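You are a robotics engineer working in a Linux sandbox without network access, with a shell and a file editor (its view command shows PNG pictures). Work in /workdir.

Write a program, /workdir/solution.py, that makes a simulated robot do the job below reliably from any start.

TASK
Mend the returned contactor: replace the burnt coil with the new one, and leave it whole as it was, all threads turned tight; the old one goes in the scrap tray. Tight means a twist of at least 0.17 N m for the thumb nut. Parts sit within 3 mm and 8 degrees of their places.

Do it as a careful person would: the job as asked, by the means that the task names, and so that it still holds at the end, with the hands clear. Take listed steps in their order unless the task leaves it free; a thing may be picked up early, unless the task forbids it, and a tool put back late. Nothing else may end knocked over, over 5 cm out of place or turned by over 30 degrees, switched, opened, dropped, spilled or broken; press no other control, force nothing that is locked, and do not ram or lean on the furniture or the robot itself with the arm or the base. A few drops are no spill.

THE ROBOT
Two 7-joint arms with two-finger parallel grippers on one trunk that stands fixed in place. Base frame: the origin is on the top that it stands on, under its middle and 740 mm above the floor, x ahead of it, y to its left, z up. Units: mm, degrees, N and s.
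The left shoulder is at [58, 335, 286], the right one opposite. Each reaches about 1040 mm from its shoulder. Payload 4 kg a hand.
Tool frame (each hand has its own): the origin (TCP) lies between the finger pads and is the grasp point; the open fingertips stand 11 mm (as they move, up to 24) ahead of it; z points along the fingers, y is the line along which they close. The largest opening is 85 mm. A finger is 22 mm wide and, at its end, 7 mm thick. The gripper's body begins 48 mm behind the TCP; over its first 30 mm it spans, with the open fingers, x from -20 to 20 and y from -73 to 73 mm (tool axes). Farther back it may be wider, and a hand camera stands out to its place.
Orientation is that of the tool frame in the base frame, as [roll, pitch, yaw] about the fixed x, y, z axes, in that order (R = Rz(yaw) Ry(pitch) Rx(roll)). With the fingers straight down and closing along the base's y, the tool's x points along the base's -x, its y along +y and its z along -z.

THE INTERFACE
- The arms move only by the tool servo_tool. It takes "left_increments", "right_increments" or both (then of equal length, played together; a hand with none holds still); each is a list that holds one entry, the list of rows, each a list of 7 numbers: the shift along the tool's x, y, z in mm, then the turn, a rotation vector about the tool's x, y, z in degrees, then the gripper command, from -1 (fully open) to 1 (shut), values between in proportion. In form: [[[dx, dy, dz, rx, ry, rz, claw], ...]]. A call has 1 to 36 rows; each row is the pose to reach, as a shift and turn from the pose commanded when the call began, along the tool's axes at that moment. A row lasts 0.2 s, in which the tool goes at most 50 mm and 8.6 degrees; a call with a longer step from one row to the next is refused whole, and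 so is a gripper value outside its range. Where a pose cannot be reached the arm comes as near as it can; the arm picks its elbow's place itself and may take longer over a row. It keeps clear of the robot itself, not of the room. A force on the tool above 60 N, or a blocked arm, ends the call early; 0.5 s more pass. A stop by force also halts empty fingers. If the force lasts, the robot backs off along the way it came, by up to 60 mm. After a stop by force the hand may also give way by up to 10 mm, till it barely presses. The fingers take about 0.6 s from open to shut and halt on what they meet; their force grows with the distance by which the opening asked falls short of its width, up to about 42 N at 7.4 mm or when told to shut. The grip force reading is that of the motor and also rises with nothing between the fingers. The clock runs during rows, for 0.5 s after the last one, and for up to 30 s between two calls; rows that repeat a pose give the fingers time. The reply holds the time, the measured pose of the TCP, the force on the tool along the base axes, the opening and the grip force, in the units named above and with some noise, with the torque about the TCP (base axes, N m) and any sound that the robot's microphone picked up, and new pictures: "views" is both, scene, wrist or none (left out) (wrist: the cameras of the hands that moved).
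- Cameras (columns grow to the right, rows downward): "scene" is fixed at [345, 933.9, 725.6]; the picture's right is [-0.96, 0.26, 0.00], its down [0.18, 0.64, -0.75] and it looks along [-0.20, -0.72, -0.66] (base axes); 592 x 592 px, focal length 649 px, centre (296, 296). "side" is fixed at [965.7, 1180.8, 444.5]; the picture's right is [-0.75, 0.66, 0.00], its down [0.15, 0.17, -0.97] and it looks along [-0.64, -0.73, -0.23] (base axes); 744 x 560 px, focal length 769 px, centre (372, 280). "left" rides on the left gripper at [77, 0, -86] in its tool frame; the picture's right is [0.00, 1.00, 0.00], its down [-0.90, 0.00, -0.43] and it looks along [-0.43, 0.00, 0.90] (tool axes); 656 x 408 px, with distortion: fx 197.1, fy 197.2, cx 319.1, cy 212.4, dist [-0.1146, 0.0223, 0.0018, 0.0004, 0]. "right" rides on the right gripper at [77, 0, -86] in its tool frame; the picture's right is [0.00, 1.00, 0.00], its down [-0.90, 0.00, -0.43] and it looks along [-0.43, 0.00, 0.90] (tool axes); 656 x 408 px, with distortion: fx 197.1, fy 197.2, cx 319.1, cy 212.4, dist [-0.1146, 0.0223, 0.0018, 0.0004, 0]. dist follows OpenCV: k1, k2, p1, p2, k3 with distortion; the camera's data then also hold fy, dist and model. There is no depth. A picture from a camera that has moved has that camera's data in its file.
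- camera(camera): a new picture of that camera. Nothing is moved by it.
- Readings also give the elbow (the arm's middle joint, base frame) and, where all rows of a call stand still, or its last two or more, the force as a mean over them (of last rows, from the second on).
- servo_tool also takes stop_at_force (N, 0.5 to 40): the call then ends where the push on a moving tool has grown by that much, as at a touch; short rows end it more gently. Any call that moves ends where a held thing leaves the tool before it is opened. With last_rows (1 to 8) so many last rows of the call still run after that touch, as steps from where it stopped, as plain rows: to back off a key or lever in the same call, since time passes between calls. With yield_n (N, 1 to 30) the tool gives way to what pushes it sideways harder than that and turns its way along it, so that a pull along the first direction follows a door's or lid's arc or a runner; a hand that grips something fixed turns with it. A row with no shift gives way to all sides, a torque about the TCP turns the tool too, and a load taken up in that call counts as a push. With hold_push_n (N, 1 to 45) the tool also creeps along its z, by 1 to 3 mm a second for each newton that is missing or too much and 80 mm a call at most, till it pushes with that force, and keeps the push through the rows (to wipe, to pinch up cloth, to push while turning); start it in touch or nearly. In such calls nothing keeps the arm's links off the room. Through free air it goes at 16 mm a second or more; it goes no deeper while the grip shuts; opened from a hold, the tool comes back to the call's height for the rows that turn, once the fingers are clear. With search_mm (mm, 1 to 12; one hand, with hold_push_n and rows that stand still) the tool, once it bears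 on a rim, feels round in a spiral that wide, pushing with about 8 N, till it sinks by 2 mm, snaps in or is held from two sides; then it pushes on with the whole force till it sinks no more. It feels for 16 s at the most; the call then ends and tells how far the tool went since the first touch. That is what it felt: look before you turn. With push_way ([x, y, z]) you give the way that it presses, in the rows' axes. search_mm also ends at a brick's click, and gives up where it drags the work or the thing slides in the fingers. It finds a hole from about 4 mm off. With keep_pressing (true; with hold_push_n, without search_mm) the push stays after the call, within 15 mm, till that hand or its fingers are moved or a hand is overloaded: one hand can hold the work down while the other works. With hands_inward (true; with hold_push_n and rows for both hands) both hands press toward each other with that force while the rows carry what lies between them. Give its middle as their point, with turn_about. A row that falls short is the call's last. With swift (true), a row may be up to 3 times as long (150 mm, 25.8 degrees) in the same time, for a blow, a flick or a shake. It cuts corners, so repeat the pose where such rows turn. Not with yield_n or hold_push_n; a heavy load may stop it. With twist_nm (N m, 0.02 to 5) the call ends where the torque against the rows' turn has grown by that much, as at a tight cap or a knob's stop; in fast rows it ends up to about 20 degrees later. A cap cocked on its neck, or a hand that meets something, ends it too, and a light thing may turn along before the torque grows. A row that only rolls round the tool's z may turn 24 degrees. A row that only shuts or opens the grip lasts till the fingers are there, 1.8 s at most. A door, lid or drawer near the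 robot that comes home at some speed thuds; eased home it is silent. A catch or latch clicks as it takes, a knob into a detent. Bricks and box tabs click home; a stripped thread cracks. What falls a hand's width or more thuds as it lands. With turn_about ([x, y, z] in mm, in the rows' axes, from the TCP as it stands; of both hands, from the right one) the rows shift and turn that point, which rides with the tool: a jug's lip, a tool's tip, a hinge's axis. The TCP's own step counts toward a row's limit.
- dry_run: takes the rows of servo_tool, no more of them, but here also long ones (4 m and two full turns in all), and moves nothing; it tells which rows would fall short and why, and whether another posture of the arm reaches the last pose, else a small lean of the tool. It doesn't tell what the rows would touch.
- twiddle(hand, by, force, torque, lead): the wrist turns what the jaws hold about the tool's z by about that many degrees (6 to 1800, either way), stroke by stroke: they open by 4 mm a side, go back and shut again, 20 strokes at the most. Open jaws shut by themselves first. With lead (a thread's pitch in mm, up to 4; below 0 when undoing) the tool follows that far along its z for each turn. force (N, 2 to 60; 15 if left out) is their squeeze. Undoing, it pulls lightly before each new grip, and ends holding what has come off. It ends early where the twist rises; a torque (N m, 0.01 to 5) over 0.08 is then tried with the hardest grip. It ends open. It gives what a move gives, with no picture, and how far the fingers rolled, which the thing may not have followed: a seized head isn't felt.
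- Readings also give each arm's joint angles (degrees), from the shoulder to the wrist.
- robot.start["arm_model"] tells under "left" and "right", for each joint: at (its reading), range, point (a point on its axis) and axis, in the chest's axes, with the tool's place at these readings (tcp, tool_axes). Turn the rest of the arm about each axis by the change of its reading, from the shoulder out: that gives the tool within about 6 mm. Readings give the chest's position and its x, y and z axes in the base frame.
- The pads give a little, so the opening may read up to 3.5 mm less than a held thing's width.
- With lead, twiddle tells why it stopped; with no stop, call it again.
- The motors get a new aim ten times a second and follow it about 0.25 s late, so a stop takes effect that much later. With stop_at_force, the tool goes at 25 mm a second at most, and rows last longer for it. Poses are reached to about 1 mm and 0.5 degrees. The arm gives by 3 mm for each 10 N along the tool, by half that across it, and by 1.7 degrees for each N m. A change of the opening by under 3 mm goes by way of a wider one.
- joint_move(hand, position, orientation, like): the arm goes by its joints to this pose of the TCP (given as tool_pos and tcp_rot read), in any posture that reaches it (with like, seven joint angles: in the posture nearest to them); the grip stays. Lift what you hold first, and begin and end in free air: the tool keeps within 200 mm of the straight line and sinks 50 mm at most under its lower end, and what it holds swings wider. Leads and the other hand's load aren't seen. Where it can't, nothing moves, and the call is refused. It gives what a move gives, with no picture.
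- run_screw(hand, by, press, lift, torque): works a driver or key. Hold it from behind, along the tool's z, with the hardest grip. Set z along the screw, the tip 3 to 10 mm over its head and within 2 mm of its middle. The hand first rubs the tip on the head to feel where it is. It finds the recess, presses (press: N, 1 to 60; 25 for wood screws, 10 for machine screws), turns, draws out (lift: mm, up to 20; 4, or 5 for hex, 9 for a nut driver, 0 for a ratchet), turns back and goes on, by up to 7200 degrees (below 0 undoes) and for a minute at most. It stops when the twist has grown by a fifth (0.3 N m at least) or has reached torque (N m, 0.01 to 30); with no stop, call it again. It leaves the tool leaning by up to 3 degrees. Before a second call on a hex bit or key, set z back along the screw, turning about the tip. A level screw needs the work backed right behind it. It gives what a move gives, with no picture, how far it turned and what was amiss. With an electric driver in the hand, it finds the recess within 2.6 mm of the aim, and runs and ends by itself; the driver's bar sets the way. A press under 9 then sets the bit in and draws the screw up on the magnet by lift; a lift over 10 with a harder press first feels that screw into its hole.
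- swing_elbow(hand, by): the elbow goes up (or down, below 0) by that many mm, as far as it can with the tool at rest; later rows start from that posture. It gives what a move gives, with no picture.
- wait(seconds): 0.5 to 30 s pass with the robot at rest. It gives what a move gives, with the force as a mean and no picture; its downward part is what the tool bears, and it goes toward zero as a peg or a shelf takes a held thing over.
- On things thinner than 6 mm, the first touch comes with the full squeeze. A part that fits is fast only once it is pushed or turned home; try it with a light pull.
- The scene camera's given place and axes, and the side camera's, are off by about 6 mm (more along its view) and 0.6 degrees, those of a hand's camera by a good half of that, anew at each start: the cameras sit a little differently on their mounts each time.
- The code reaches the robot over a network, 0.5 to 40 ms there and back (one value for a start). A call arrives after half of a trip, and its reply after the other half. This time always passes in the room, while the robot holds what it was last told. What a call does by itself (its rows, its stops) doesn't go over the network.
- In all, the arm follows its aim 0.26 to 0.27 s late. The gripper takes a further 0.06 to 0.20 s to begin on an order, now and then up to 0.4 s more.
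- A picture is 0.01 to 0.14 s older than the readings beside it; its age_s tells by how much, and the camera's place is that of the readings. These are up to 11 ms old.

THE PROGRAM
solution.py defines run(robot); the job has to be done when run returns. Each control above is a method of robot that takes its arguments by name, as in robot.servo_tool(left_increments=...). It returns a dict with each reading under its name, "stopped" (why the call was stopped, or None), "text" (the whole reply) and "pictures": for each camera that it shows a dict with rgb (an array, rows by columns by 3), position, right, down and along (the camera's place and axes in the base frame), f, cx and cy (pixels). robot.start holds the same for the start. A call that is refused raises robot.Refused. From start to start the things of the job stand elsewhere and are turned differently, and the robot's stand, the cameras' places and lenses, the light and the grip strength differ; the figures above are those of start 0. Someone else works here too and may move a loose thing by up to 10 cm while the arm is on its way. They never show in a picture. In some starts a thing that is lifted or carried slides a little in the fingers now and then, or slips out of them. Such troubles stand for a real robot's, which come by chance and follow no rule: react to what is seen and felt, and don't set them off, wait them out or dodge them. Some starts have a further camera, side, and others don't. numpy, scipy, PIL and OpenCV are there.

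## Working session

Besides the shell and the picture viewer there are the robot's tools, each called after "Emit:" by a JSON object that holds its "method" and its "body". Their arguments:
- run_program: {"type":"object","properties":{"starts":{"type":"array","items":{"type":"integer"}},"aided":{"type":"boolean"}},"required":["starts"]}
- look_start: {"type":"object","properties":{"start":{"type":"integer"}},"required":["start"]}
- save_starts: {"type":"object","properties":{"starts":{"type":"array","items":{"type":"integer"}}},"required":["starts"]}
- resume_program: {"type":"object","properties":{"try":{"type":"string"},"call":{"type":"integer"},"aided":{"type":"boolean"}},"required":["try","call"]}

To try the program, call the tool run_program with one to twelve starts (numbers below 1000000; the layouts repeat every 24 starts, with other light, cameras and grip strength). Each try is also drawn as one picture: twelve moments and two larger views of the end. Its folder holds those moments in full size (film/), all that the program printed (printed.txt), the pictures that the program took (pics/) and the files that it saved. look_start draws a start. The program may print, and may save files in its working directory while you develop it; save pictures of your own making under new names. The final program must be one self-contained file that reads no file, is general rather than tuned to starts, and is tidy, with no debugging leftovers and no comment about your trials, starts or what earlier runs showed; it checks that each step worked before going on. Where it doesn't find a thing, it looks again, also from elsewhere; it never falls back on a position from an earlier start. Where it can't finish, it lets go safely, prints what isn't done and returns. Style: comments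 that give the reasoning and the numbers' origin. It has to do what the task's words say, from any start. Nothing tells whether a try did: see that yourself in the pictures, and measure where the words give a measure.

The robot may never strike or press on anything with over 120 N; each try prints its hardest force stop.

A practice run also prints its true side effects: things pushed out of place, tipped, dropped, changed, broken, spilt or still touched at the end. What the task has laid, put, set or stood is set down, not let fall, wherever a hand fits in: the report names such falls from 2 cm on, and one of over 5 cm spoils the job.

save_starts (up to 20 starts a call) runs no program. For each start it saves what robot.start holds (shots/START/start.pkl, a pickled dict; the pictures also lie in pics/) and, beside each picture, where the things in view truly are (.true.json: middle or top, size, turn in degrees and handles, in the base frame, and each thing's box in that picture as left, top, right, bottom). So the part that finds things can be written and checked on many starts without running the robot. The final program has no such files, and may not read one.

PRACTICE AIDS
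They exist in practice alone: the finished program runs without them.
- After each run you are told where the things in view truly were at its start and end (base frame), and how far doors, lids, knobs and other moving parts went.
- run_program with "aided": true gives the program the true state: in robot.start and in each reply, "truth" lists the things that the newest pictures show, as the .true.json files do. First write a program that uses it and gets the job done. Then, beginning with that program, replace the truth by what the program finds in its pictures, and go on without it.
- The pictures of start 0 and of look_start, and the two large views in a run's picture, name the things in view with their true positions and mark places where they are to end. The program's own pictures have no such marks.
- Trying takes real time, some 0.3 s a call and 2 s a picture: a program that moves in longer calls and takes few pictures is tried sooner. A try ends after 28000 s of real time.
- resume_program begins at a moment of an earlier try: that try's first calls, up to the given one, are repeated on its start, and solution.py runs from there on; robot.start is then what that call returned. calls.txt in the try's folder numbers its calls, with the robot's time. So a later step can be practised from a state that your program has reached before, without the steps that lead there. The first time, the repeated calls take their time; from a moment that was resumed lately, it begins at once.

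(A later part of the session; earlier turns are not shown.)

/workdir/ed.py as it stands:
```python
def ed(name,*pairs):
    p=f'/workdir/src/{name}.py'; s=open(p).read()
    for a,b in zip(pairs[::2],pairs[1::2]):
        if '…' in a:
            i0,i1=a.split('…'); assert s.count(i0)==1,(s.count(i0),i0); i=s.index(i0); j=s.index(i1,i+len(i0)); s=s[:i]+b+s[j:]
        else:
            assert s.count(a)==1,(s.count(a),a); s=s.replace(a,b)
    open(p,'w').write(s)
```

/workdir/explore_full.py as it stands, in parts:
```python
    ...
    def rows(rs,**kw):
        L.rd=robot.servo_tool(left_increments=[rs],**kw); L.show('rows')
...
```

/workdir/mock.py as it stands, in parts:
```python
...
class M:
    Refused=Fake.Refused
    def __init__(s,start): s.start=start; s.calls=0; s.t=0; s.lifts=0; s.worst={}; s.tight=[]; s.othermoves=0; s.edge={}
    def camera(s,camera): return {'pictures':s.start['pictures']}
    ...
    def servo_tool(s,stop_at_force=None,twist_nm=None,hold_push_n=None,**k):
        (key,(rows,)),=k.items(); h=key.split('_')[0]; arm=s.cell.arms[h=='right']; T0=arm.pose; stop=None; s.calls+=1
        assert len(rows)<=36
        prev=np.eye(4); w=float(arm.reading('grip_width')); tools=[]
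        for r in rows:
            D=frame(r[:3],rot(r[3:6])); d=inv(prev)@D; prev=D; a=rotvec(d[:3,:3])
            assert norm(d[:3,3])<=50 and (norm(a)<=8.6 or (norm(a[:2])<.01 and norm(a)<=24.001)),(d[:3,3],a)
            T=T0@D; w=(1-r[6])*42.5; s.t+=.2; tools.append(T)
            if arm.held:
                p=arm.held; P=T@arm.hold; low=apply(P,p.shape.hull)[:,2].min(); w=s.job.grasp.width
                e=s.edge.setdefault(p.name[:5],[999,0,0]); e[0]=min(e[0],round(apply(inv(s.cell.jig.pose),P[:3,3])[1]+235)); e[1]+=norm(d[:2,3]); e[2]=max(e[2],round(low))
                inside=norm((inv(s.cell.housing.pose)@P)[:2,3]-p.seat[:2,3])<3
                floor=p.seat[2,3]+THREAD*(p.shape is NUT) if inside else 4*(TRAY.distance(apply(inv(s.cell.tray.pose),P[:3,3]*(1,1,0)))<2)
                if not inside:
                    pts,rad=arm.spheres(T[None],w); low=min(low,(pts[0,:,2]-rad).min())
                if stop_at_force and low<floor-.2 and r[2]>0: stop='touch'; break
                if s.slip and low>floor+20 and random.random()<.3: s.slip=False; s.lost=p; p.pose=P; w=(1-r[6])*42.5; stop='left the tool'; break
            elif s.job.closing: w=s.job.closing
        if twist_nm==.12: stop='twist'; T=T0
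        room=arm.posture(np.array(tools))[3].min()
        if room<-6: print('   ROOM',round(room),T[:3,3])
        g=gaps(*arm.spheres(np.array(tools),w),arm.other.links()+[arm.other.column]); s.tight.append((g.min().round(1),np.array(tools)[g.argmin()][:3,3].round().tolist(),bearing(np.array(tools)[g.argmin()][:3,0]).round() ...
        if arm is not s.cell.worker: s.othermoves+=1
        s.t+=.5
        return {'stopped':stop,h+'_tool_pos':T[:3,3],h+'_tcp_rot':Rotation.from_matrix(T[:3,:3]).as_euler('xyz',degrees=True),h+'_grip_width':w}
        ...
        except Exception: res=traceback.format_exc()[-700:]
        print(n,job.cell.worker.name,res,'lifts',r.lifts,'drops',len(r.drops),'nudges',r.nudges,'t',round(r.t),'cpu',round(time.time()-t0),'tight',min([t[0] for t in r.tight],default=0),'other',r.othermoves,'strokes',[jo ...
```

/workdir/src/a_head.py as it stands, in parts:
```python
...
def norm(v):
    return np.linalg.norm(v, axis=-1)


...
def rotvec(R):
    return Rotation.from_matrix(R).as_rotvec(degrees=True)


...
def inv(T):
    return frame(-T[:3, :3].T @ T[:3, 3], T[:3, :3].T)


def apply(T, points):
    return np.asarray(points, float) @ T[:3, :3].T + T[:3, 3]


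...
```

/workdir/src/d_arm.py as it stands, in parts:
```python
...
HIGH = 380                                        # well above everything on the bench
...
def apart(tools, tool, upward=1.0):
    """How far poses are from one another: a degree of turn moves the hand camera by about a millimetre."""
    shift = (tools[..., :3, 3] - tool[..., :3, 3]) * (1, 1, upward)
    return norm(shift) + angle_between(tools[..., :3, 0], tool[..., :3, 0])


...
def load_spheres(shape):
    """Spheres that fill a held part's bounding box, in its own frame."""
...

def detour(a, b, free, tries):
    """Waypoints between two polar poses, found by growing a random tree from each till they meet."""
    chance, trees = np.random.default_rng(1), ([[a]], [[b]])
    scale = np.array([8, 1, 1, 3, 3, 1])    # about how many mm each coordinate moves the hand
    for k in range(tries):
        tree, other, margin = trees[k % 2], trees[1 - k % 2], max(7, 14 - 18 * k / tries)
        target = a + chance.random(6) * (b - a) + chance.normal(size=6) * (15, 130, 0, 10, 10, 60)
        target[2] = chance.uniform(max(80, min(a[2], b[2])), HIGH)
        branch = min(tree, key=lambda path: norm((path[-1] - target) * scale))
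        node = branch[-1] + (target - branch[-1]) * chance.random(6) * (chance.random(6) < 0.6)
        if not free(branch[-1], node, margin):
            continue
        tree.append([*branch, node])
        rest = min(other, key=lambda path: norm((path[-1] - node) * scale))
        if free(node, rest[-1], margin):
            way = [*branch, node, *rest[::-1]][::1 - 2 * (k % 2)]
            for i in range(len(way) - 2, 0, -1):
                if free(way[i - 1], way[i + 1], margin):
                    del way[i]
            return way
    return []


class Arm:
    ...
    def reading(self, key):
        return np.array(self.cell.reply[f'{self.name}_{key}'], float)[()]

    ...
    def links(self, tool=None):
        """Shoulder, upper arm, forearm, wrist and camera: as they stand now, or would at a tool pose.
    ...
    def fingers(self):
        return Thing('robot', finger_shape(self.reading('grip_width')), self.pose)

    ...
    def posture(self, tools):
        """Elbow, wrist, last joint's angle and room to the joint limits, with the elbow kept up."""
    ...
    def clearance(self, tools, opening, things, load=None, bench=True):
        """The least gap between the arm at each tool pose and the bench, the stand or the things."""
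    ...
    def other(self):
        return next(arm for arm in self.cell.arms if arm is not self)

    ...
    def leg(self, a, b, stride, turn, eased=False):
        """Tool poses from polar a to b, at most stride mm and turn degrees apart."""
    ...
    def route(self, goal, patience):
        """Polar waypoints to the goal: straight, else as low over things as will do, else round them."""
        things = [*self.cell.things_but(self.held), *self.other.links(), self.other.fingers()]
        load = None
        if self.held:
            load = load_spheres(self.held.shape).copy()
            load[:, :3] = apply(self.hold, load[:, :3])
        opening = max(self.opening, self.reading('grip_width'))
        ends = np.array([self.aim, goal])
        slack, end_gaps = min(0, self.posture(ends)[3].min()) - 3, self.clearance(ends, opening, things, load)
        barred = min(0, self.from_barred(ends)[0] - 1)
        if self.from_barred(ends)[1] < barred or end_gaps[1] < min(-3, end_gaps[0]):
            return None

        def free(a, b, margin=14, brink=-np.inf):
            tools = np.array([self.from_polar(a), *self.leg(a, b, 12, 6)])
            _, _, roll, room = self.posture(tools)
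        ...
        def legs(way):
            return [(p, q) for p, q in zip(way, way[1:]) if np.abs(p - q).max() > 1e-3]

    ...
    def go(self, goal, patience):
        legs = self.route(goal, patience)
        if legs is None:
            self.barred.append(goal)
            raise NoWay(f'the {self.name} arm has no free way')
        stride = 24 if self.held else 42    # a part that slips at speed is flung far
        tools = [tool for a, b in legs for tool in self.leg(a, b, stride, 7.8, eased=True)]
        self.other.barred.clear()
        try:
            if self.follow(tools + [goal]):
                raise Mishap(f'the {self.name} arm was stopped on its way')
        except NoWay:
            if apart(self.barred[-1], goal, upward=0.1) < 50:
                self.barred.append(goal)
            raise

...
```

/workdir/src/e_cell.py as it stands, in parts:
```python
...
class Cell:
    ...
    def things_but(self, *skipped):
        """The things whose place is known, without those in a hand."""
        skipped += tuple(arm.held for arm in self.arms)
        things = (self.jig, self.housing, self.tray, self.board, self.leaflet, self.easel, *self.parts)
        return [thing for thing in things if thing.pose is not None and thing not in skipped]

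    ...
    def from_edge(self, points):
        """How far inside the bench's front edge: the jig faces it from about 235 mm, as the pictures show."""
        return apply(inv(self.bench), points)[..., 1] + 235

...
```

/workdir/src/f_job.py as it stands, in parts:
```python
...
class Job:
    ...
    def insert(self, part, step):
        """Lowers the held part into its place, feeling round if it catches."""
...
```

```bash
cd /workdir && cp -r src src_bak6 && cat > e7.py <<'EOF'
from ed import ed
ed('d_arm',
'''def detour(a, b, free, tries):
    """Waypoints between two polar poses, found by growing a random tree from each till they meet."""
''','''def detour(a, b, free, tries, ceiling):
    """Waypoints between two polar poses, found by growing a random tree from each till they meet."""
''',
'''        target[2] = chance.uniform(max(80, min(a[2], b[2])), HIGH)
''','''        target[2] = chance.uniform(min(ceiling, max(80, min(a[2], b[2]))), ceiling)
''',
'''    def route(self, goal, patience):…        ends = np.array([self.aim, goal])
''','''    def en_route(self):
        """The arguments for clearance() while the arm travels."""
        things = [*self.cell.things_but(self.held), *self.other.links(), self.other.fingers()]
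        load = None
        if self.held:
            load = load_spheres(self.held.shape).copy()
            load[:, :3] = apply(self.hold, load[:, :3])
        return max(self.opening, self.reading('grip_width')), things, load

    def route(self, goal, patience):
        """Polar legs to the goal: straight, else as low over things as will do, else round them."""
        opening, things, load = self.en_route()
''',
'''        # If it can be, a part is carried well inside…    # -- moving''',
'''        # In case it slips, a part is carried well inside the bench's edge and low, if it can be.
        attempts = [(free, HIGH, patience)]
        if self.held:
            inland = functools.partial(free, brink=min(90, *self.cell.from_edge(ends[:, :3, 3]) - 15))
            attempts[:0] = [(inland, max(a[2], b[2]) + 40, patience // 2), (inland, HIGH, patience)]
        for test, ceiling, tries in attempts:
            plain = (way for way in ways if way[1][2] <= max(ceiling, a[2], b[2]) and all(test(*leg) for leg in legs(way)))
            way = next(plain, None) or detour(a, b, test, tries, ceiling)
            if way:
                return legs(way)
        return None

    def lowered(self, legs):
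        """Tool poses along the legs, but no higher than the things below ask for. A high fall scatters far."""
        tools = np.array([self.aim] + [tool for a, b in legs for tool in self.leg(a, b, 10, 4)])
        floor = min(tools[0, 2, 3], tools[-1, 2, 3])
        heights, sinking = tools[:, 2, 3].copy(), np.r_[False, np.ones(len(tools) - 2, bool), False]
        while sinking.any():
            trial = tools[sinking]
            trial[:, 2, 3] = heights[sinking] - 10
            sinking[sinking] = ((trial[:, 2, 3] >= floor) & (self.posture(trial)[3] > 3)
                                & (self.clearance(trial, *self.en_route()) > 22))
            heights[sinking] -= 10
        # Ramps instead of steps, as the servo cuts corners.
        along = np.r_[0, np.cumsum(apart(tools[1:], tools[:-1], upward=0))]
        ramps = (heights - 1.5 * np.maximum(0, np.abs(along[:, None] - along) - 10)).max(1)
        tools[:, 2, 3] = np.minimum(tools[:, 2, 3], ramps)
        path = [tools[0]]
        for tool, following in zip(tools[1:], tools[2:]):
            step = inv(path[-1]) @ following
            if norm(step[:3, 3]) > 24 or norm(rotvec(step[:3, :3])) > 8.2:
                path.append(tool)
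        return [*path[1:], tools[-1]]

''',
'''        stride = 24 if self.held else 42    # a part that slips at speed is flung far
        tools = [tool for a, b in legs for tool in self.leg(a, b, stride, 7.8, eased=True)]
''','''        if self.held:
            tools = self.lowered(legs)
        else:
            tools = [tool for a, b in legs for tool in self.leg(a, b, 42, 7.8, eased=True)]
''')
s=open('/workdir/mock.py').read()
s=s.replace("e[1]+=norm(d[:2,3]);","e[1]+=norm(d[:2,3]); s.rows.append(low) if not stop_at_force and norm(d[:2,3])>3 else 0;").replace("s.edge={}","s.edge={}; s.rows=[]").replace("'h',[v[2]","'rows',len(r.rows),'mean h',round(np.mean(r.rows)),'>160:',(np.array(r.rows)>160).sum(),[v[2]")
open('/workdir/mock.py','w').write(s)
EOF
cp mock.py mock_old.py; python3 - <<'EOF'
s=open('/workdir/e7.py').read(); exec(s[s.index("s=open('/workdir/mock.py')"):])
EOF
show(){ cat m1.txt m2.txt | sed -E 's/drops 0 nudges 0 //; s/strokes \[[^]]*\] //; s/other [0-9]+ //' | cut -c1-170; }
OMP_NUM_THREADS=1 python3 mock.py 0,1,2,8,22 > m1.txt 2>&1 &  OMP_NUM_THREADS=1 python3 mock.py 5,14,18,7 > m2.txt 2>&1; wait; show
python3 - <<'EOF'
import sys; sys.path.insert(0,'/workdir')
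s=open('/workdir/e7.py').read(); exec(s[:s.index("s=open('/workdir/mock.py')")])
EOF
echo after; OMP_NUM_THREADS=1 python3 mock.py 0,1,2,8,22 > m1.txt 2>&1 &  OMP_NUM_THREADS=1 python3 mock.py 5,14,18,7 > m2.txt 2>&1; wait; show
```

```text
0 right ok lifts 11 t 643 cpu 14 tight 3.4 {} edge [155, 95, 235, 130, 136] len 2850 rows 230 mean h 136 >160: 52 [162, 204, 264, 133, 137]
1 left ok lifts 10 t 575 cpu 4 tight 25.5 {} edge [185, 235, 235, 235, 235] len 2828 rows 189 mean h 159 >160: 47 [137, 274, 137, 130, 137]
2 left ok lifts 11 t 682 cpu 15 tight 4.6 {} edge [115, 115, 235, 235, 106] len 3206 rows 272 mean h 135 >160: 37 [137, 154, 132, 246, 177]
8 right ok lifts 11 t 645 cpu 8 tight -2.9 {} edge [185, 235, 235, 187, 234] len 3603 rows 223 mean h 195 >160: 98 [137, 274, 340, 130, 180]
22 right ok lifts 11 t 653 cpu 11 tight -3.1 {} edge [185, 235, 235, 193, 235] len 4044 rows 256 mean h 179 >160: 97 [137, 154, 270, 130, 277]
5 left ok lifts 11 t 622 cpu 16 tight 4.8 {} edge [115, 231, 235, 160, 81] len 2573 rows 208 mean h 133 >160: 34 [137, 277, 132, 130, 132]
14 right ok lifts 11 t 623 cpu 10 tight 3.6 {} edge [185, 115, 95, 163, 235] len 2449 rows 196 mean h 129 >160: 27 [162, 137, 139, 141, 270]
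18 right ok lifts 11 t 677 cpu 16 tight 6.9 {} edge [115, 141, 131, 97, 159] len 3755 rows 353 mean h 159 >160: 109 [228, 295, 301, 165, 157]
7 left ok lifts 10 t 561 cpu 4 tight 109.5 {} edge [185, 235, 235, 235, 235] len 3028 rows 194 mean h 132 >160: 0 [137, 137, 137, 130, 132]
after
0 right ok lifts 11 t 622 cpu 15 tight 3.4 {} edge [155, 95, 170, 143, 136] len 3135 rows 202 mean h 88 >160: 0 [148, 138, 132, 130, 137]
1 left ok lifts 10 t 553 cpu 5 tight 25.5 {} edge [185, 235, 235, 235, 235] len 2844 rows 177 mean h 99 >160: 0 [137, 140, 137, 130, 137]
2 left ok lifts 11 t 666 cpu 16 tight 4.6 {} edge [115, 115, 235, 118, 97] len 3606 rows 253 mean h 88 >160: 0 [137, 151, 132, 130, 132]
8 right ok lifts 11 t 621 cpu 10 tight -2.9 {} edge [185, 235, 235, 187, 235] len 3778 rows 252 mean h 88 >160: 0 [137, 137, 137, 130, 132]
22 right ok lifts 11 t 629 cpu 14 tight -3.1 {} edge [185, 235, 235, 193, 235] len 3823 rows 253 mean h 94 >160: 0 [137, 154, 142, 130, 137]
5 left ok lifts 11 t 609 cpu 18 tight 4.8 {} edge [115, 131, 235, 160, 81] len 2675 rows 191 mean h 104 >160: 0 [137, 154, 132, 130, 132]
14 right ok lifts 11 t 608 cpu 11 tight 3.6 {} edge [185, 115, 95, 163, 185] len 2600 rows 172 mean h 94 >160: 0 [148, 137, 137, 130, 132]
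18 right ok lifts 11 t 650 cpu 24 tight 7.0 {} edge [115, 141, 125, 97, 159] len 3851 rows 275 mean h 114 >160: 0 [137, 154, 152, 147, 157]
7 left ok lifts 10 t 547 cpu 5 tight 109.5 {} edge [185, 235, 235, 235, 235] len 3007 rows 189 mean h 90 >160: 0 [137, 137, 137, 130, 132]
```

```bash
cd /workdir && ls && wc -l src/*.py && awk 'length>120 {print FILENAME": "FNR": "length}' src/[a-f]_*.py
```

```text
__pycache__
ana.py
build.py
devlib.py
dry.pkl
e1.py
e2.py
e3.py
e4.py
e5.py
e6.py
e7.py
ed.py
explore_full.py
gmap.py
lg.sh
m1.txt
m2.txt
mm.py
mock.py
mock_old.py
montage.py
off.py
pics
runs
shots
solution.py
solution_ok037.py
src
src_bak1
src_bak2
src_bak3
src_bak4
src_bak5
src_bak6
start0
sv.py
t1.py
t10.py
t11.py
t12.py
t13.py
t14.py
t15.py
t16.py
t17.py
t18.py
t19.py
t2.py
t20.py
t21.py
t22.py
t23.py
t24.py
t25.py
t26.py
t27.py
t28.py
t29.py
t3.py
t4.py
t5.py
t6.py
t7.py
t8.py
t9.py
t_overlay.py
vt.py
    99 src/a_head.py
   193 src/b_models.py
   304 src/c_vision.py
   477 src/d_arm.py
   495 src/e_cell.py
   745 src/f_job.py
    18 src/x_drop.py
    21 src/x_dry.py
    30 src/x_play.py
    40 src/x_resume.py
    34 src/x_tight.py
    14 src/x_tight2.py
    18 src/x_tight3.py
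   217 src/z_dev.py
  2705 total
src/d_arm.py: 304: 123
src/f_job.py: 126: 123
```

```bash
cd /workdir && cat src/d_arm.py
```

```text
# ---------------------------------------------------------------------------
# The arms: reach, clearance and motion.
# ---------------------------------------------------------------------------

UPPER_ARM, FOREARM, HAND = 421.0, 314.0, 309.5    # link lengths, from the arm model
MAX_TILT = 55                                     # beyond this the hand's body meets the bench
APPROACH = 60                                     # the straight run into and out of a grasp
HIGH = 380                                        # well above everything on the bench
SQUEEZE = 12                                      # asked below a part's width: the full grip force


class Mishap(Exception):
    """A step went wrong in a way that a fresh look and another try may put right."""


class NoWay(Mishap):
    """The arm cannot get to a pose."""


class Stuck(Exception):
    """The job cannot be finished."""


def down(heading):
    """Fingers straight down, with the camera (the tool's x) toward that bearing."""
    return rot(heading * Z) @ np.diag([1.0, -1.0, -1.0])


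def backed(tool, distance):
    return tool @ frame(-distance * Z)


def carried(tools, points):
    """Where points of the tool frame are at each of the tool poses."""
    return np.asarray(points) @ tools[:, :3, :3].transpose(0, 2, 1) + tools[:, None, :3, 3]


def apart(tools, tool, upward=1.0):
    """How far poses are from one another: a degree of turn moves the hand camera by about a millimetre."""
    shift = (tools[..., :3, 3] - tool[..., :3, 3]) * (1, 1, upward)
    return norm(shift) + angle_between(tools[..., :3, 0], tool[..., :3, 0])


def rod(start, end, radius):
    """A link of the robot as a thing."""
    start, length = np.asarray(start, float), norm(np.subtract(end, start))
    shape = Shape(disc('grey', 0, 0, 2 * radius, (0, length)))
    return Thing('robot', shape, frame(start, swing(Z, unit(end - start))))


# The stand between the arms: foot, clamp and leaning pole, measured in the room's pictures.
STAND = [rod((0, 0, 0), (0, 0, 70), 50), rod((-95, 0, 100), (80, 0, 100), 36), rod((0, 0, 70), (-175, 0, 900), 28)]


@functools.lru_cache
def hand_spheres(opening):
    """Rows of x, y, z and radius that enclose the hand, in the tool frame."""
    inner, tip = opening / 2, fingertip(opening)
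    half = [(x, inner + 3.5, tip - z, 3.7) for x in (-7.3, 0, 7.3) for z in (3.7, 11, 20, 30)]
    half += [(x, inner + 10, tip - z, 5.5) for x in (-5, 5) for z in (11, 22, 34)]
    half += [(0, inner + 12, tip - 50, 17), (0, 30 + 0.6 * inner, -55, 19), (0, 45, -78, 21), (0, 16, -68, 21),
             (22, 22, -100, 22), (-22, 22, -100, 22), (65, 25, -152, 25)]
    body = [(83, 0, -100, 25), (60, 0, -115, 18), (-45, 0, -96, 25)] + [(0, 0, -z, 47) for z in range(124, 320, 31)]
    return np.vstack([half, np.array(half) * (1, -1, 1, 1), body])


@functools.lru_cache(16)
def load_spheres(shape):
    """Spheres that fill a held part's bounding box, in its own frame."""
    radius = 6.0
    ticks = [np.linspace(-h, h, int(h / 5) + 2) for h in shape.size / 2 - radius]
    points = shape.centre + np.array(list(itertools.product(*ticks)))
    points = points[shape.distance(points) < 2]
    return np.c_[points, np.full(len(points), radius)]


def gaps(points, radii, things):
    """For each row of spheres, the least distance to any of the things."""
    least = np.full(len(points), 200.0)
    for thing in things:
        local, shape = apply(inv(thing.pose), points), thing.shape
        gap = norm(np.maximum(np.abs(local - shape.centre) - shape.size / 2, 0)) - radii
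        close = gap < 25
        gap[close] = shape.distance(local[close]) - np.broadcast_to(radii, gap.shape)[close]
        least = np.minimum(least, gap.min(-1, initial=np.inf))
    return least


def detour(a, b, free, tries, ceiling):
    """Waypoints between two polar poses, found by growing a random tree from each till they meet."""
    chance, trees = np.random.default_rng(1), ([[a]], [[b]])
    scale = np.array([8, 1, 1, 3, 3, 1])    # about how many mm each coordinate moves the hand
    for k in range(tries):
        tree, other, margin = trees[k % 2], trees[1 - k % 2], max(7, 14 - 18 * k / tries)
        target = a + chance.random(6) * (b - a) + chance.normal(size=6) * (15, 130, 0, 10, 10, 60)
        target[2] = chance.uniform(min(ceiling, max(80, min(a[2], b[2]))), ceiling)
        branch = min(tree, key=lambda path: norm((path[-1] - target) * scale))
        node = branch[-1] + (target - branch[-1]) * chance.random(6) * (chance.random(6) < 0.6)
        if not free(branch[-1], node, margin):
            continue
        tree.append([*branch, node])
        rest = min(other, key=lambda path: norm((path[-1] - node) * scale))
        if free(node, rest[-1], margin):
            way = [*branch, node, *rest[::-1]][::1 - 2 * (k % 2)]
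            for i in range(len(way) - 2, 0, -1):
                if free(way[i - 1], way[i + 1], margin):
                    del way[i]
            return way
    return []


class Arm:
    def __init__(self, cell, name):
        self.cell, self.name, self.camera = cell, name, Camera()
        base, shoulder = self.joint_points()[:2]
        self.shoulder = np.r_[base[:2], shoulder[2]]
        self.column = rod(self.shoulder * (1, 1, 0), self.shoulder + 50 * Z, 48)
        self.tower = rod(self.shoulder * (1, 1, 0), self.shoulder + 430 * Z, 48)    # with the upper arm over it
        self.aim, self.opening = self.pose, 85.0
        self.barred = []    # tool poses that the arm could not get to
        # Places to wait at, above everything on the bench, and the arm's links there.
        rests = [self.from_polar([turn, distance, HIGH, 0, 0, 0])
                 for turn in range(-165, 166, 15) for distance in (270, 380, 490)]
        self.rests = [(rest, self.links(rest)) for rest in rests]
        self.lens = apply(inv(self.pose), cell.robot.start['pictures'][name]['position'])
        self.held = self.hold = None    # the part in the fingers, and its pose in the tool frame

    def reading(self, key):
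        return np.array(self.cell.reply[f'{self.name}_{key}'], float)[()]

    @property
    def pose(self):
        return frame(self.reading('tool_pos'),
                     Rotation.from_euler('xyz', self.reading('tcp_rot'), degrees=True).as_matrix())

    def joint_points(self):
        start = self.cell.robot.start
        model, T = start['arm_model'][self.name], frame(start['chest position'], np.transpose(start['chest axes']))
        points = []
        for point, axis, at, now in zip(model['point'], model['axis'], model['at'], self.reading('joint angles')):
            points.append(apply(T, point))
            T = T @ turned(np.eye(4), unit(axis) * (now - at), np.array(point))
        return points

    def links(self, tool=None):
        """Shoulder, upper arm, forearm, wrist and camera: as they stand now, or would at a tool pose.

        The sizes of the first two are those that the servo keeps the other hand away from."""
        if tool is None:
            (base, shoulder, _, elbow, _, wrist, _), tool = self.joint_points(), self.pose
            axis = unit((shoulder - base) * (1, 1, 0))
        else:
            (elbow,), (wrist,), _, _ = self.posture(tool[None])
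            axis = np.sign(self.shoulder[1]) * unit(np.cross(Z, wrist - self.shoulder))
        over = 45 * unit(wrist - elbow)
        palm, camera, behind = apply(tool, [(0, 0, -80), (108, 0, -115), (-70, 0, -115)])
        return [rod(self.shoulder - 54 * axis, self.shoulder + 54 * axis, 47),
                rod(self.shoulder + 40 * axis, elbow + 35 * axis, 47),
                rod(elbow - over, wrist + over, 55), rod(wrist, palm, 50), rod(camera, behind, 45)]

    def fingers(self):
        return Thing('robot', finger_shape(self.reading('grip_width')), self.pose)

    # -- what the arm can do ------------------------------------------------

    def posture(self, tools):
        """Elbow, wrist, last joint's angle and room to the joint limits, with the elbow kept up."""
        x, z = tools[:, :3, 0], tools[:, :3, 2]
        wrist = tools[:, :3, 3] - HAND * z
        line = wrist - self.shoulder
        span, side = norm(line), unit(np.cross(Z, line))
        lift = np.arccos(np.clip((UPPER_ARM ** 2 + span ** 2 - FOREARM ** 2) / (2 * UPPER_ARM * span), -1, 1))[:, None]
        elbow = self.shoulder + UPPER_ARM * (np.cos(lift) * unit(line) + np.sin(lift) * np.cross(unit(line), side))
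        forearm = unit(wrist - elbow)
        hinge, bend = unit(np.cross(forearm, z)), angle_between(forearm, z)
        roll = np.degrees(np.arctan2(np.sum(x * hinge, -1), np.sum(x * np.cross(z, hinge), -1)))
        tilt = angle_between(z, -Z)
        # The elbow's range allows a span of 243 to 735 mm, the wrist bends by 117 degrees at most,
        # and a nearly straight wrist would have to spin to follow a tilt.
        room = np.min([(span - 246) / 3, (728 - span) / 3, 112 - bend, bend - np.minimum(tilt + 2, 15),
                       125 - angle_between(hinge, side), 168 - np.abs(roll), 170 - np.abs(bearing(line)),
                       (MAX_TILT - tilt) * 5, (norm(line[:, :2]) - 170) / 3], axis=0)
        return elbow, wrist, roll, room

    def spheres(self, tools, opening, load=None):
        local = hand_spheres(opening) if load is None else np.vstack([hand_spheres(opening), load])
        return carried(tools, local[:, :3]), local[:, 3]

    def link_spheres(self, tools):
        elbow, wrist, _, _ = self.posture(tools)
        t = np.linspace(0.15, 1, 7)[:, None]
        links = (elbow, wrist), (self.shoulder[None], elbow)
        return np.hstack([a[:, None] + t * (b - a)[:, None] for a, b in links]), 50.0

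    def lowest(self, tools, opening):
        """How high the hand is over the bench."""
        local = hand_spheres(opening)
        return (tools[:, 2, :3] @ local[:, :3].T - local[:, 3]).min(1) + tools[:, 2, 3]

    def run_out(self, tools, opening, things):
        """The clearance at the start, part way along and at the end of the straight run out of each grasp."""
        way = np.vstack([backed(tools, distance) for distance in (0, APPROACH / 3, APPROACH)])
        return self.clearance(way, opening, things, bench=False).reshape(3, -1)

    def clearance(self, tools, opening, things, load=None, bench=True):
        """The least gap between the arm at each tool pose and the bench, the stand or the things."""
        fixed = [*STAND, *things, self.other.tower, *self.cell.bounds()]
        points, radii = self.spheres(tools, opening, load)
        gap = np.minimum(gaps(points, radii, [*fixed, self.column]), gaps(*self.link_spheres(tools), fixed))
        # The servo keeps the gripper's body a centimetre farther from the other arm than it must.
        palm = carried(tools, [(0, side * (42 + opening / 10), -70) for side in (1, -1)])
        gap = np.min([gap, gaps(palm, 31, [self.other.tower]), self.from_barred(tools)], axis=0)
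        return np.minimum(gap, (points[..., 2] - radii).min(1)) if bench else gap

    def crowding(self, tools):
        """How far camera or wrist reach into the space that the other arm may need for its shoulder."""
        points = carried(tools, [(83, 0, -100), (0, 0, -40), (0, 0, -250)])
        distance = norm((points - self.other.shoulder)[..., :2])
        return np.maximum(0, np.array([135, 150, 145]) - distance) @ (0.6, 0.5, 0.5)

    def from_barred(self, tools):
        """Below zero near a pose that the arm could not get to. The hand comes from above, so height counts little."""
        gap = np.full(len(tools), 200.0)
        for barred in self.barred:
            gap = np.minimum(gap, apart(tools, barred, upward=0.1) - 12)
        return gap

    @property
    def other(self):
        return next(arm for arm in self.cell.arms if arm is not self)

    def polar(self, tool):
        """Bearing and distance from the shoulder, height, tilt and roll. Moving evenly in these
        keeps the hand off its own column and the last joint inside its range."""
        line = tool[:3, 3] - self.shoulder * (1, 1, 0)
        R = rot(-bearing(line) * Z) @ tool[:3, :3]
        lean = swing(-Z, R[:, 2])
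        roll = bearing(lean.T @ R[:, 0])
        roll += 360 * np.round((self.posture(tool[None])[2][0] - roll) / 360)
        return np.array([bearing(line), norm(line[:2]), line[2], *rotvec(lean)[:2], roll])

    def from_polar(self, polar):
        turn, distance, height, lean_x, lean_y, roll = polar
        return frame(self.shoulder * (1, 1, 0), rot(turn * Z)) @ frame((distance, 0, height),
                                                                     rot((lean_x, lean_y, 0)) @ down(roll))

    def leg(self, a, b, stride, turn, eased=False):
        """Tool poses from polar a to b, at most stride mm and turn degrees apart."""
        d = b - a
        length = norm([np.radians(d[0]) * max(a[1], b[1]), d[1], d[2]])
        angle = abs(d[0] + d[5]) + norm(d[3:5]) + abs(d[0]) * np.radians(max(norm(a[3:5]), norm(b[3:5])))
        speeds = np.ones(int(max(length / stride, angle / turn)) + 1)
        if eased:
            speeds = np.r_[0.3, 0.7, speeds[1:], 0.7, 0.3]
        return [self.from_polar(a + d * s) for s in np.cumsum(speeds) / speeds.sum()]

    def en_route(self):
        """The arguments for clearance() while the arm travels."""
        things = [*self.cell.things_but(self.held), *self.other.links(), self.other.fingers()]
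        load = None
        if self.held:
            load = load_spheres(self.held.shape).copy()
            load[:, :3] = apply(self.hold, load[:, :3])
        return max(self.opening, self.reading('grip_width')), things, load

    def route(self, goal, patience):
        """Polar legs to the goal: straight, else as low over things as will do, else round them."""
        opening, things, load = self.en_route()
        ends = np.array([self.aim, goal])
        slack, end_gaps = min(0, self.posture(ends)[3].min()) - 3, self.clearance(ends, opening, things, load)
        barred = min(0, self.from_barred(ends)[0] - 1)
        if self.from_barred(ends)[1] < barred or end_gaps[1] < min(-3, end_gaps[0]):
            return None

        def free(a, b, margin=14, brink=-np.inf):
            tools = np.array([self.from_polar(a), *self.leg(a, b, 12, 6)])
            _, _, roll, room = self.posture(tools)
            if room.min() < slack or np.abs(np.diff(roll)).max() > 45 or self.from_barred(tools).min() < barred:
                return False
            if self.held and self.cell.from_edge(tools[:, :3, 3]).min() < brink:
                return False
            # Near either end the way may be as tight as that end is.
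            needed = np.minimum(margin, (end_gaps - 2 + apart(tools[:, None], ends) / 30).min(1))
            return (self.clearance(tools, opening, things, load) >= needed).all()

        def raised(polar, height):
            return np.r_[polar[:2], max(polar[2], height), polar[3:]]

        def legs(way):
            return [(p, q) for p, q in zip(way, way[1:]) if np.abs(p - q).max() > 1e-3]

        a, b = self.polar(self.aim), self.polar(goal)
        heights = [h for h in (0, 110, 150, 190, 240, 310, HIGH) if h == 0 or h > min(a[2], b[2])]
        ways = [[a, b]] * bool(abs(a[2] - b[2]) < 30 or norm(ends[0, :2, 3] - ends[1, :2, 3]) < 30)
        ways += [[a, raised(a, h or b[2]), raised(b, h or a[2]), b] for h in heights]
        # In case it slips, a part is carried well inside the bench's edge and low, if it can be.
        attempts = [(free, HIGH, patience)]
        if self.held:
            inland = functools.partial(free, brink=min(90, *self.cell.from_edge(ends[:, :3, 3]) - 15))
            attempts[:0] = [(inland, max(a[2], b[2]) + 40, patience // 2), (inland, HIGH, patience)]
        for test, ceiling, tries in attempts:
            plain = (way for way in ways if way[1][2] <= max(ceiling, a[2], b[2]) and all(test(*leg) for leg in legs(way)))
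            way = next(plain, None) or detour(a, b, test, tries, ceiling)
            if way:
                return legs(way)
        return None

    def lowered(self, legs):
        """Tool poses along the legs, but no higher than the things below ask for. A high fall scatters far."""
        tools = np.array([self.aim] + [tool for a, b in legs for tool in self.leg(a, b, 10, 4)])
        floor = min(tools[0, 2, 3], tools[-1, 2, 3])
        heights, sinking = tools[:, 2, 3].copy(), np.r_[False, np.ones(len(tools) - 2, bool), False]
        while sinking.any():
            trial = tools[sinking]
            trial[:, 2, 3] = heights[sinking] - 10
            sinking[sinking] = ((trial[:, 2, 3] >= floor) & (self.posture(trial)[3] > 3)
                                & (self.clearance(trial, *self.en_route()) > 22))
            heights[sinking] -= 10
        # Ramps instead of steps, as the servo cuts corners.
        along = np.r_[0, np.cumsum(apart(tools[1:], tools[:-1], upward=0))]
        ramps = (heights - 1.5 * np.maximum(0, np.abs(along[:, None] - along) - 10)).max(1)
        tools[:, 2, 3] = np.minimum(tools[:, 2, 3], ramps)
        path = [tools[0]]
        for tool, following in zip(tools[1:], tools[2:]):
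            step = inv(path[-1]) @ following
            if norm(step[:3, 3]) > 24 or norm(rotvec(step[:3, :3])) > 8.2:
                path.append(tool)
        return [*path[1:], tools[-1]]

    # -- moving -------------------------------------------------------------

    def send(self, rows, **options):
        """One servo call. Returns why it stopped early, or None."""
        rows = np.array(rows, float)
        tools = [self.aim @ frame(row[:3], rot(row[3:6])) for row in rows]
        self.aim, self.opening = tools[-1], rows[-1, 6]
        rows[:, 6] = np.clip(1 - 2 * rows[:, 6] / 85, -1, 1)
        reply = self.cell.call('servo_tool', **{f'{self.name}_increments': [rows.tolist()]}, **options)
        short = re.search(r'\d+', ' '.join(str(value) for key, value in reply.items() if 'out of reach' in key))
        if reply['stopped'] or short or 'hold_push_n' in options:
            self.aim = self.pose
        if self.held:
            part, pose = self.held, self.pose @ self.hold
            # Empty fingers close to the opening asked, which is well under the part's width.
            if self.reading('grip_width') < self.opening + SQUEEZE / 3:
                # The call ends where the part left the hand, so that is where to look for it.
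                part.pose, part.sure, self.held = shifted(part.pose, (pose - part.pose)[:3, 3] * (1, 1, 0)), False, None
                raise Mishap(f'the {part.name} slipped out of the fingers')
            part.pose = pose
        if short:
            self.barred.append(tools[min(int(short[0]), len(tools)) - 1])
            self.raise_elbow()
            raise NoWay(f'the {self.name} arm fell short of a pose')
        return reply['stopped']

    def follow(self, tools, **options):
        while tools:
            steps = [inv(self.aim) @ tool for tool in tools[:36]]
            rows = [[*step[:3, 3], *rotvec(step[:3, :3]), self.opening] for step in steps]
            # Rotation vectors wrap at half a turn, so a call ends before that.
            rows = list(itertools.takewhile(lambda row: norm(row[3:6]) < 150, rows))
            stopped = self.send(rows, **options)
            if stopped:
                return stopped
            tools = tools[len(rows):]
        return None

    def room_to_roll(self, angle):
        """How much of this turn about the tool's z the servo would carry out, less a margin."""
        turns = np.linspace(0, angle + np.copysign(8, angle), 37)
        rows = [[0, 0, 0, 0, 0, turn, 1 - 2 * self.opening / 85] for turn in turns[1:]]
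        reply = self.cell.robot.dry_run(**{f'{self.name}_increments': [rows]})
        short = re.search(r'fall short: row (\d+)', reply['text'])
        return turns[int(short[1]) - 1 if short else -1] - np.copysign(8, angle)

    def elbow_drift(self):
        return norm(self.reading('elbow') - self.posture(self.pose[None])[0][0])

    def raise_elbow(self, allowed=20):
        """The servo lets the elbow wander and the upper arm twist as the hand turns; planning counts on neither."""
        if not self.held:
            self.untwist(max(20, allowed / 2))
        if self.elbow_drift() > allowed:
            self.cell.call('swing_elbow', hand=self.name, by=300)
            self.aim = self.pose

    def untwist(self, allowed=20):
        """High up, where the hand may swing about, the arm can go by its joints to the posture of posture()."""
        if self.aim[2, 3] < HIGH - 40 or abs(self.reading('joint angles')[2]) < allowed:
            return
        (elbow,), (wrist,), (roll,), _ = self.posture(self.aim[None])
        upper, fore, side = elbow - self.shoulder, wrist - elbow, -np.sign(self.shoulder[1])
        outward = unit((wrist - self.shoulder) * (1, 1, 0))
        like = [side * bearing(outward), 90 - angle_between(upper, outward), 0, angle_between(upper, fore), 0,
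                angle_between(fore, -Z), side * roll]
        with contextlib.suppress(self.cell.robot.Refused):
            self.cell.call('joint_move', hand=self.name, position=self.reading('tool_pos').tolist(),
                           orientation=self.reading('tcp_rot').tolist(), like=np.round(like, 1).tolist())
        self.aim = self.pose

    def unwind(self):
        """Takes the hand up, if it can get there, and sets the arm's posture right."""
        turn, distance, *_, roll = self.polar(self.aim)
        for goal in (self.from_polar([turn, np.clip(distance, 300, 490), HIGH, 0, 0, np.clip(roll, -90, 90)]),
                     shifted(self.aim, (HIGH - self.aim[2, 3]) * Z)):
            with contextlib.suppress(NoWay):
                if self.aim[2, 3] < HIGH - 40:
                    self.go(goal, patience=250)
        self.untwist()
        self.raise_elbow()

    def go(self, goal, patience):
        legs = self.route(goal, patience)
        if legs is None:
            self.barred.append(goal)
            raise NoWay(f'the {self.name} arm has no free way')
        if self.held:
            tools = self.lowered(legs)
        else:
            tools = [tool for a, b in legs for tool in self.leg(a, b, 42, 7.8, eased=True)]
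        self.other.barred.clear()
        try:
            if self.follow(tools + [goal]):
                raise Mishap(f'the {self.name} arm was stopped on its way')
        except NoWay:
            if apart(self.barred[-1], goal, upward=0.1) < 50:
                self.barred.append(goal)
            raise

    def travel(self, goal, right_of_way=True):
        if apart(self.aim, goal) < 3:
            return
        self.raise_elbow(allowed=90)
        if self.elbow_drift() > 130 and not self.held:
            self.unwind()
        if right_of_way:
            self.cell.make_way(self, goal)
        self.go(goal, patience=900 if right_of_way else 250)
        if right_of_way:
            self.cell.make_way(self, goal)

    def try_travel(self, goal, right_of_way=True):
        """For poses that can be done without. Says whether the arm got there."""
        try:
            self.travel(goal, right_of_way)
        except NoWay:
            return False
        return True

    def slide(self, goal, stride, force=None, **options):
        """Moves straight, stride mm a row. With a force (N), stops at a touch and says so."""
        start, step = self.aim, inv(self.aim) @ goal
        count = int(max(norm(step[:3, 3]) / stride, norm(rotvec(step[:3, :3])) / 5)) + 1
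        tools = [start @ part_of(step, s) for s in np.arange(1, count + 1) / count]
        if self.follow(tools, **options, **({'stop_at_force': force} if force else {})):
            return True
        # Each pose is missed by up to 1 mm at random, but a miss that persists is an error of the aim.
        self.aim = self.aim @ part_of(inv(self.aim) @ self.pose, 0.3)
        return False

    def roll(self, angle):
        self.send([[0, 0, 0, 0, 0, turn, self.opening] for turn in np.linspace(0, angle, int(abs(angle) / 20) + 2)[1:]])

    def set_fingers(self, opening):
        self.send([[0, 0, 0, 0, 0, 0, min(opening, 85)]] * 2)
        return float(self.reading('grip_width'))

    def look(self):
        picture = self.cell.robot.camera(camera=self.name)['pictures'][self.name]
        near = [self.fingers(), self.other.fingers(), *self.other.links(), *self.cell.fixtures()]
        if self.held:
            near.append(Thing('held', self.held.shape, self.pose @ self.hold))
        # The camera's given place and the tool's reading differ by a millimetre. The tool's counts,
        # since what is seen is to be reached with it.
        return View({**picture, 'position': apply(self.pose, self.lens)}, self.camera, near)
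```

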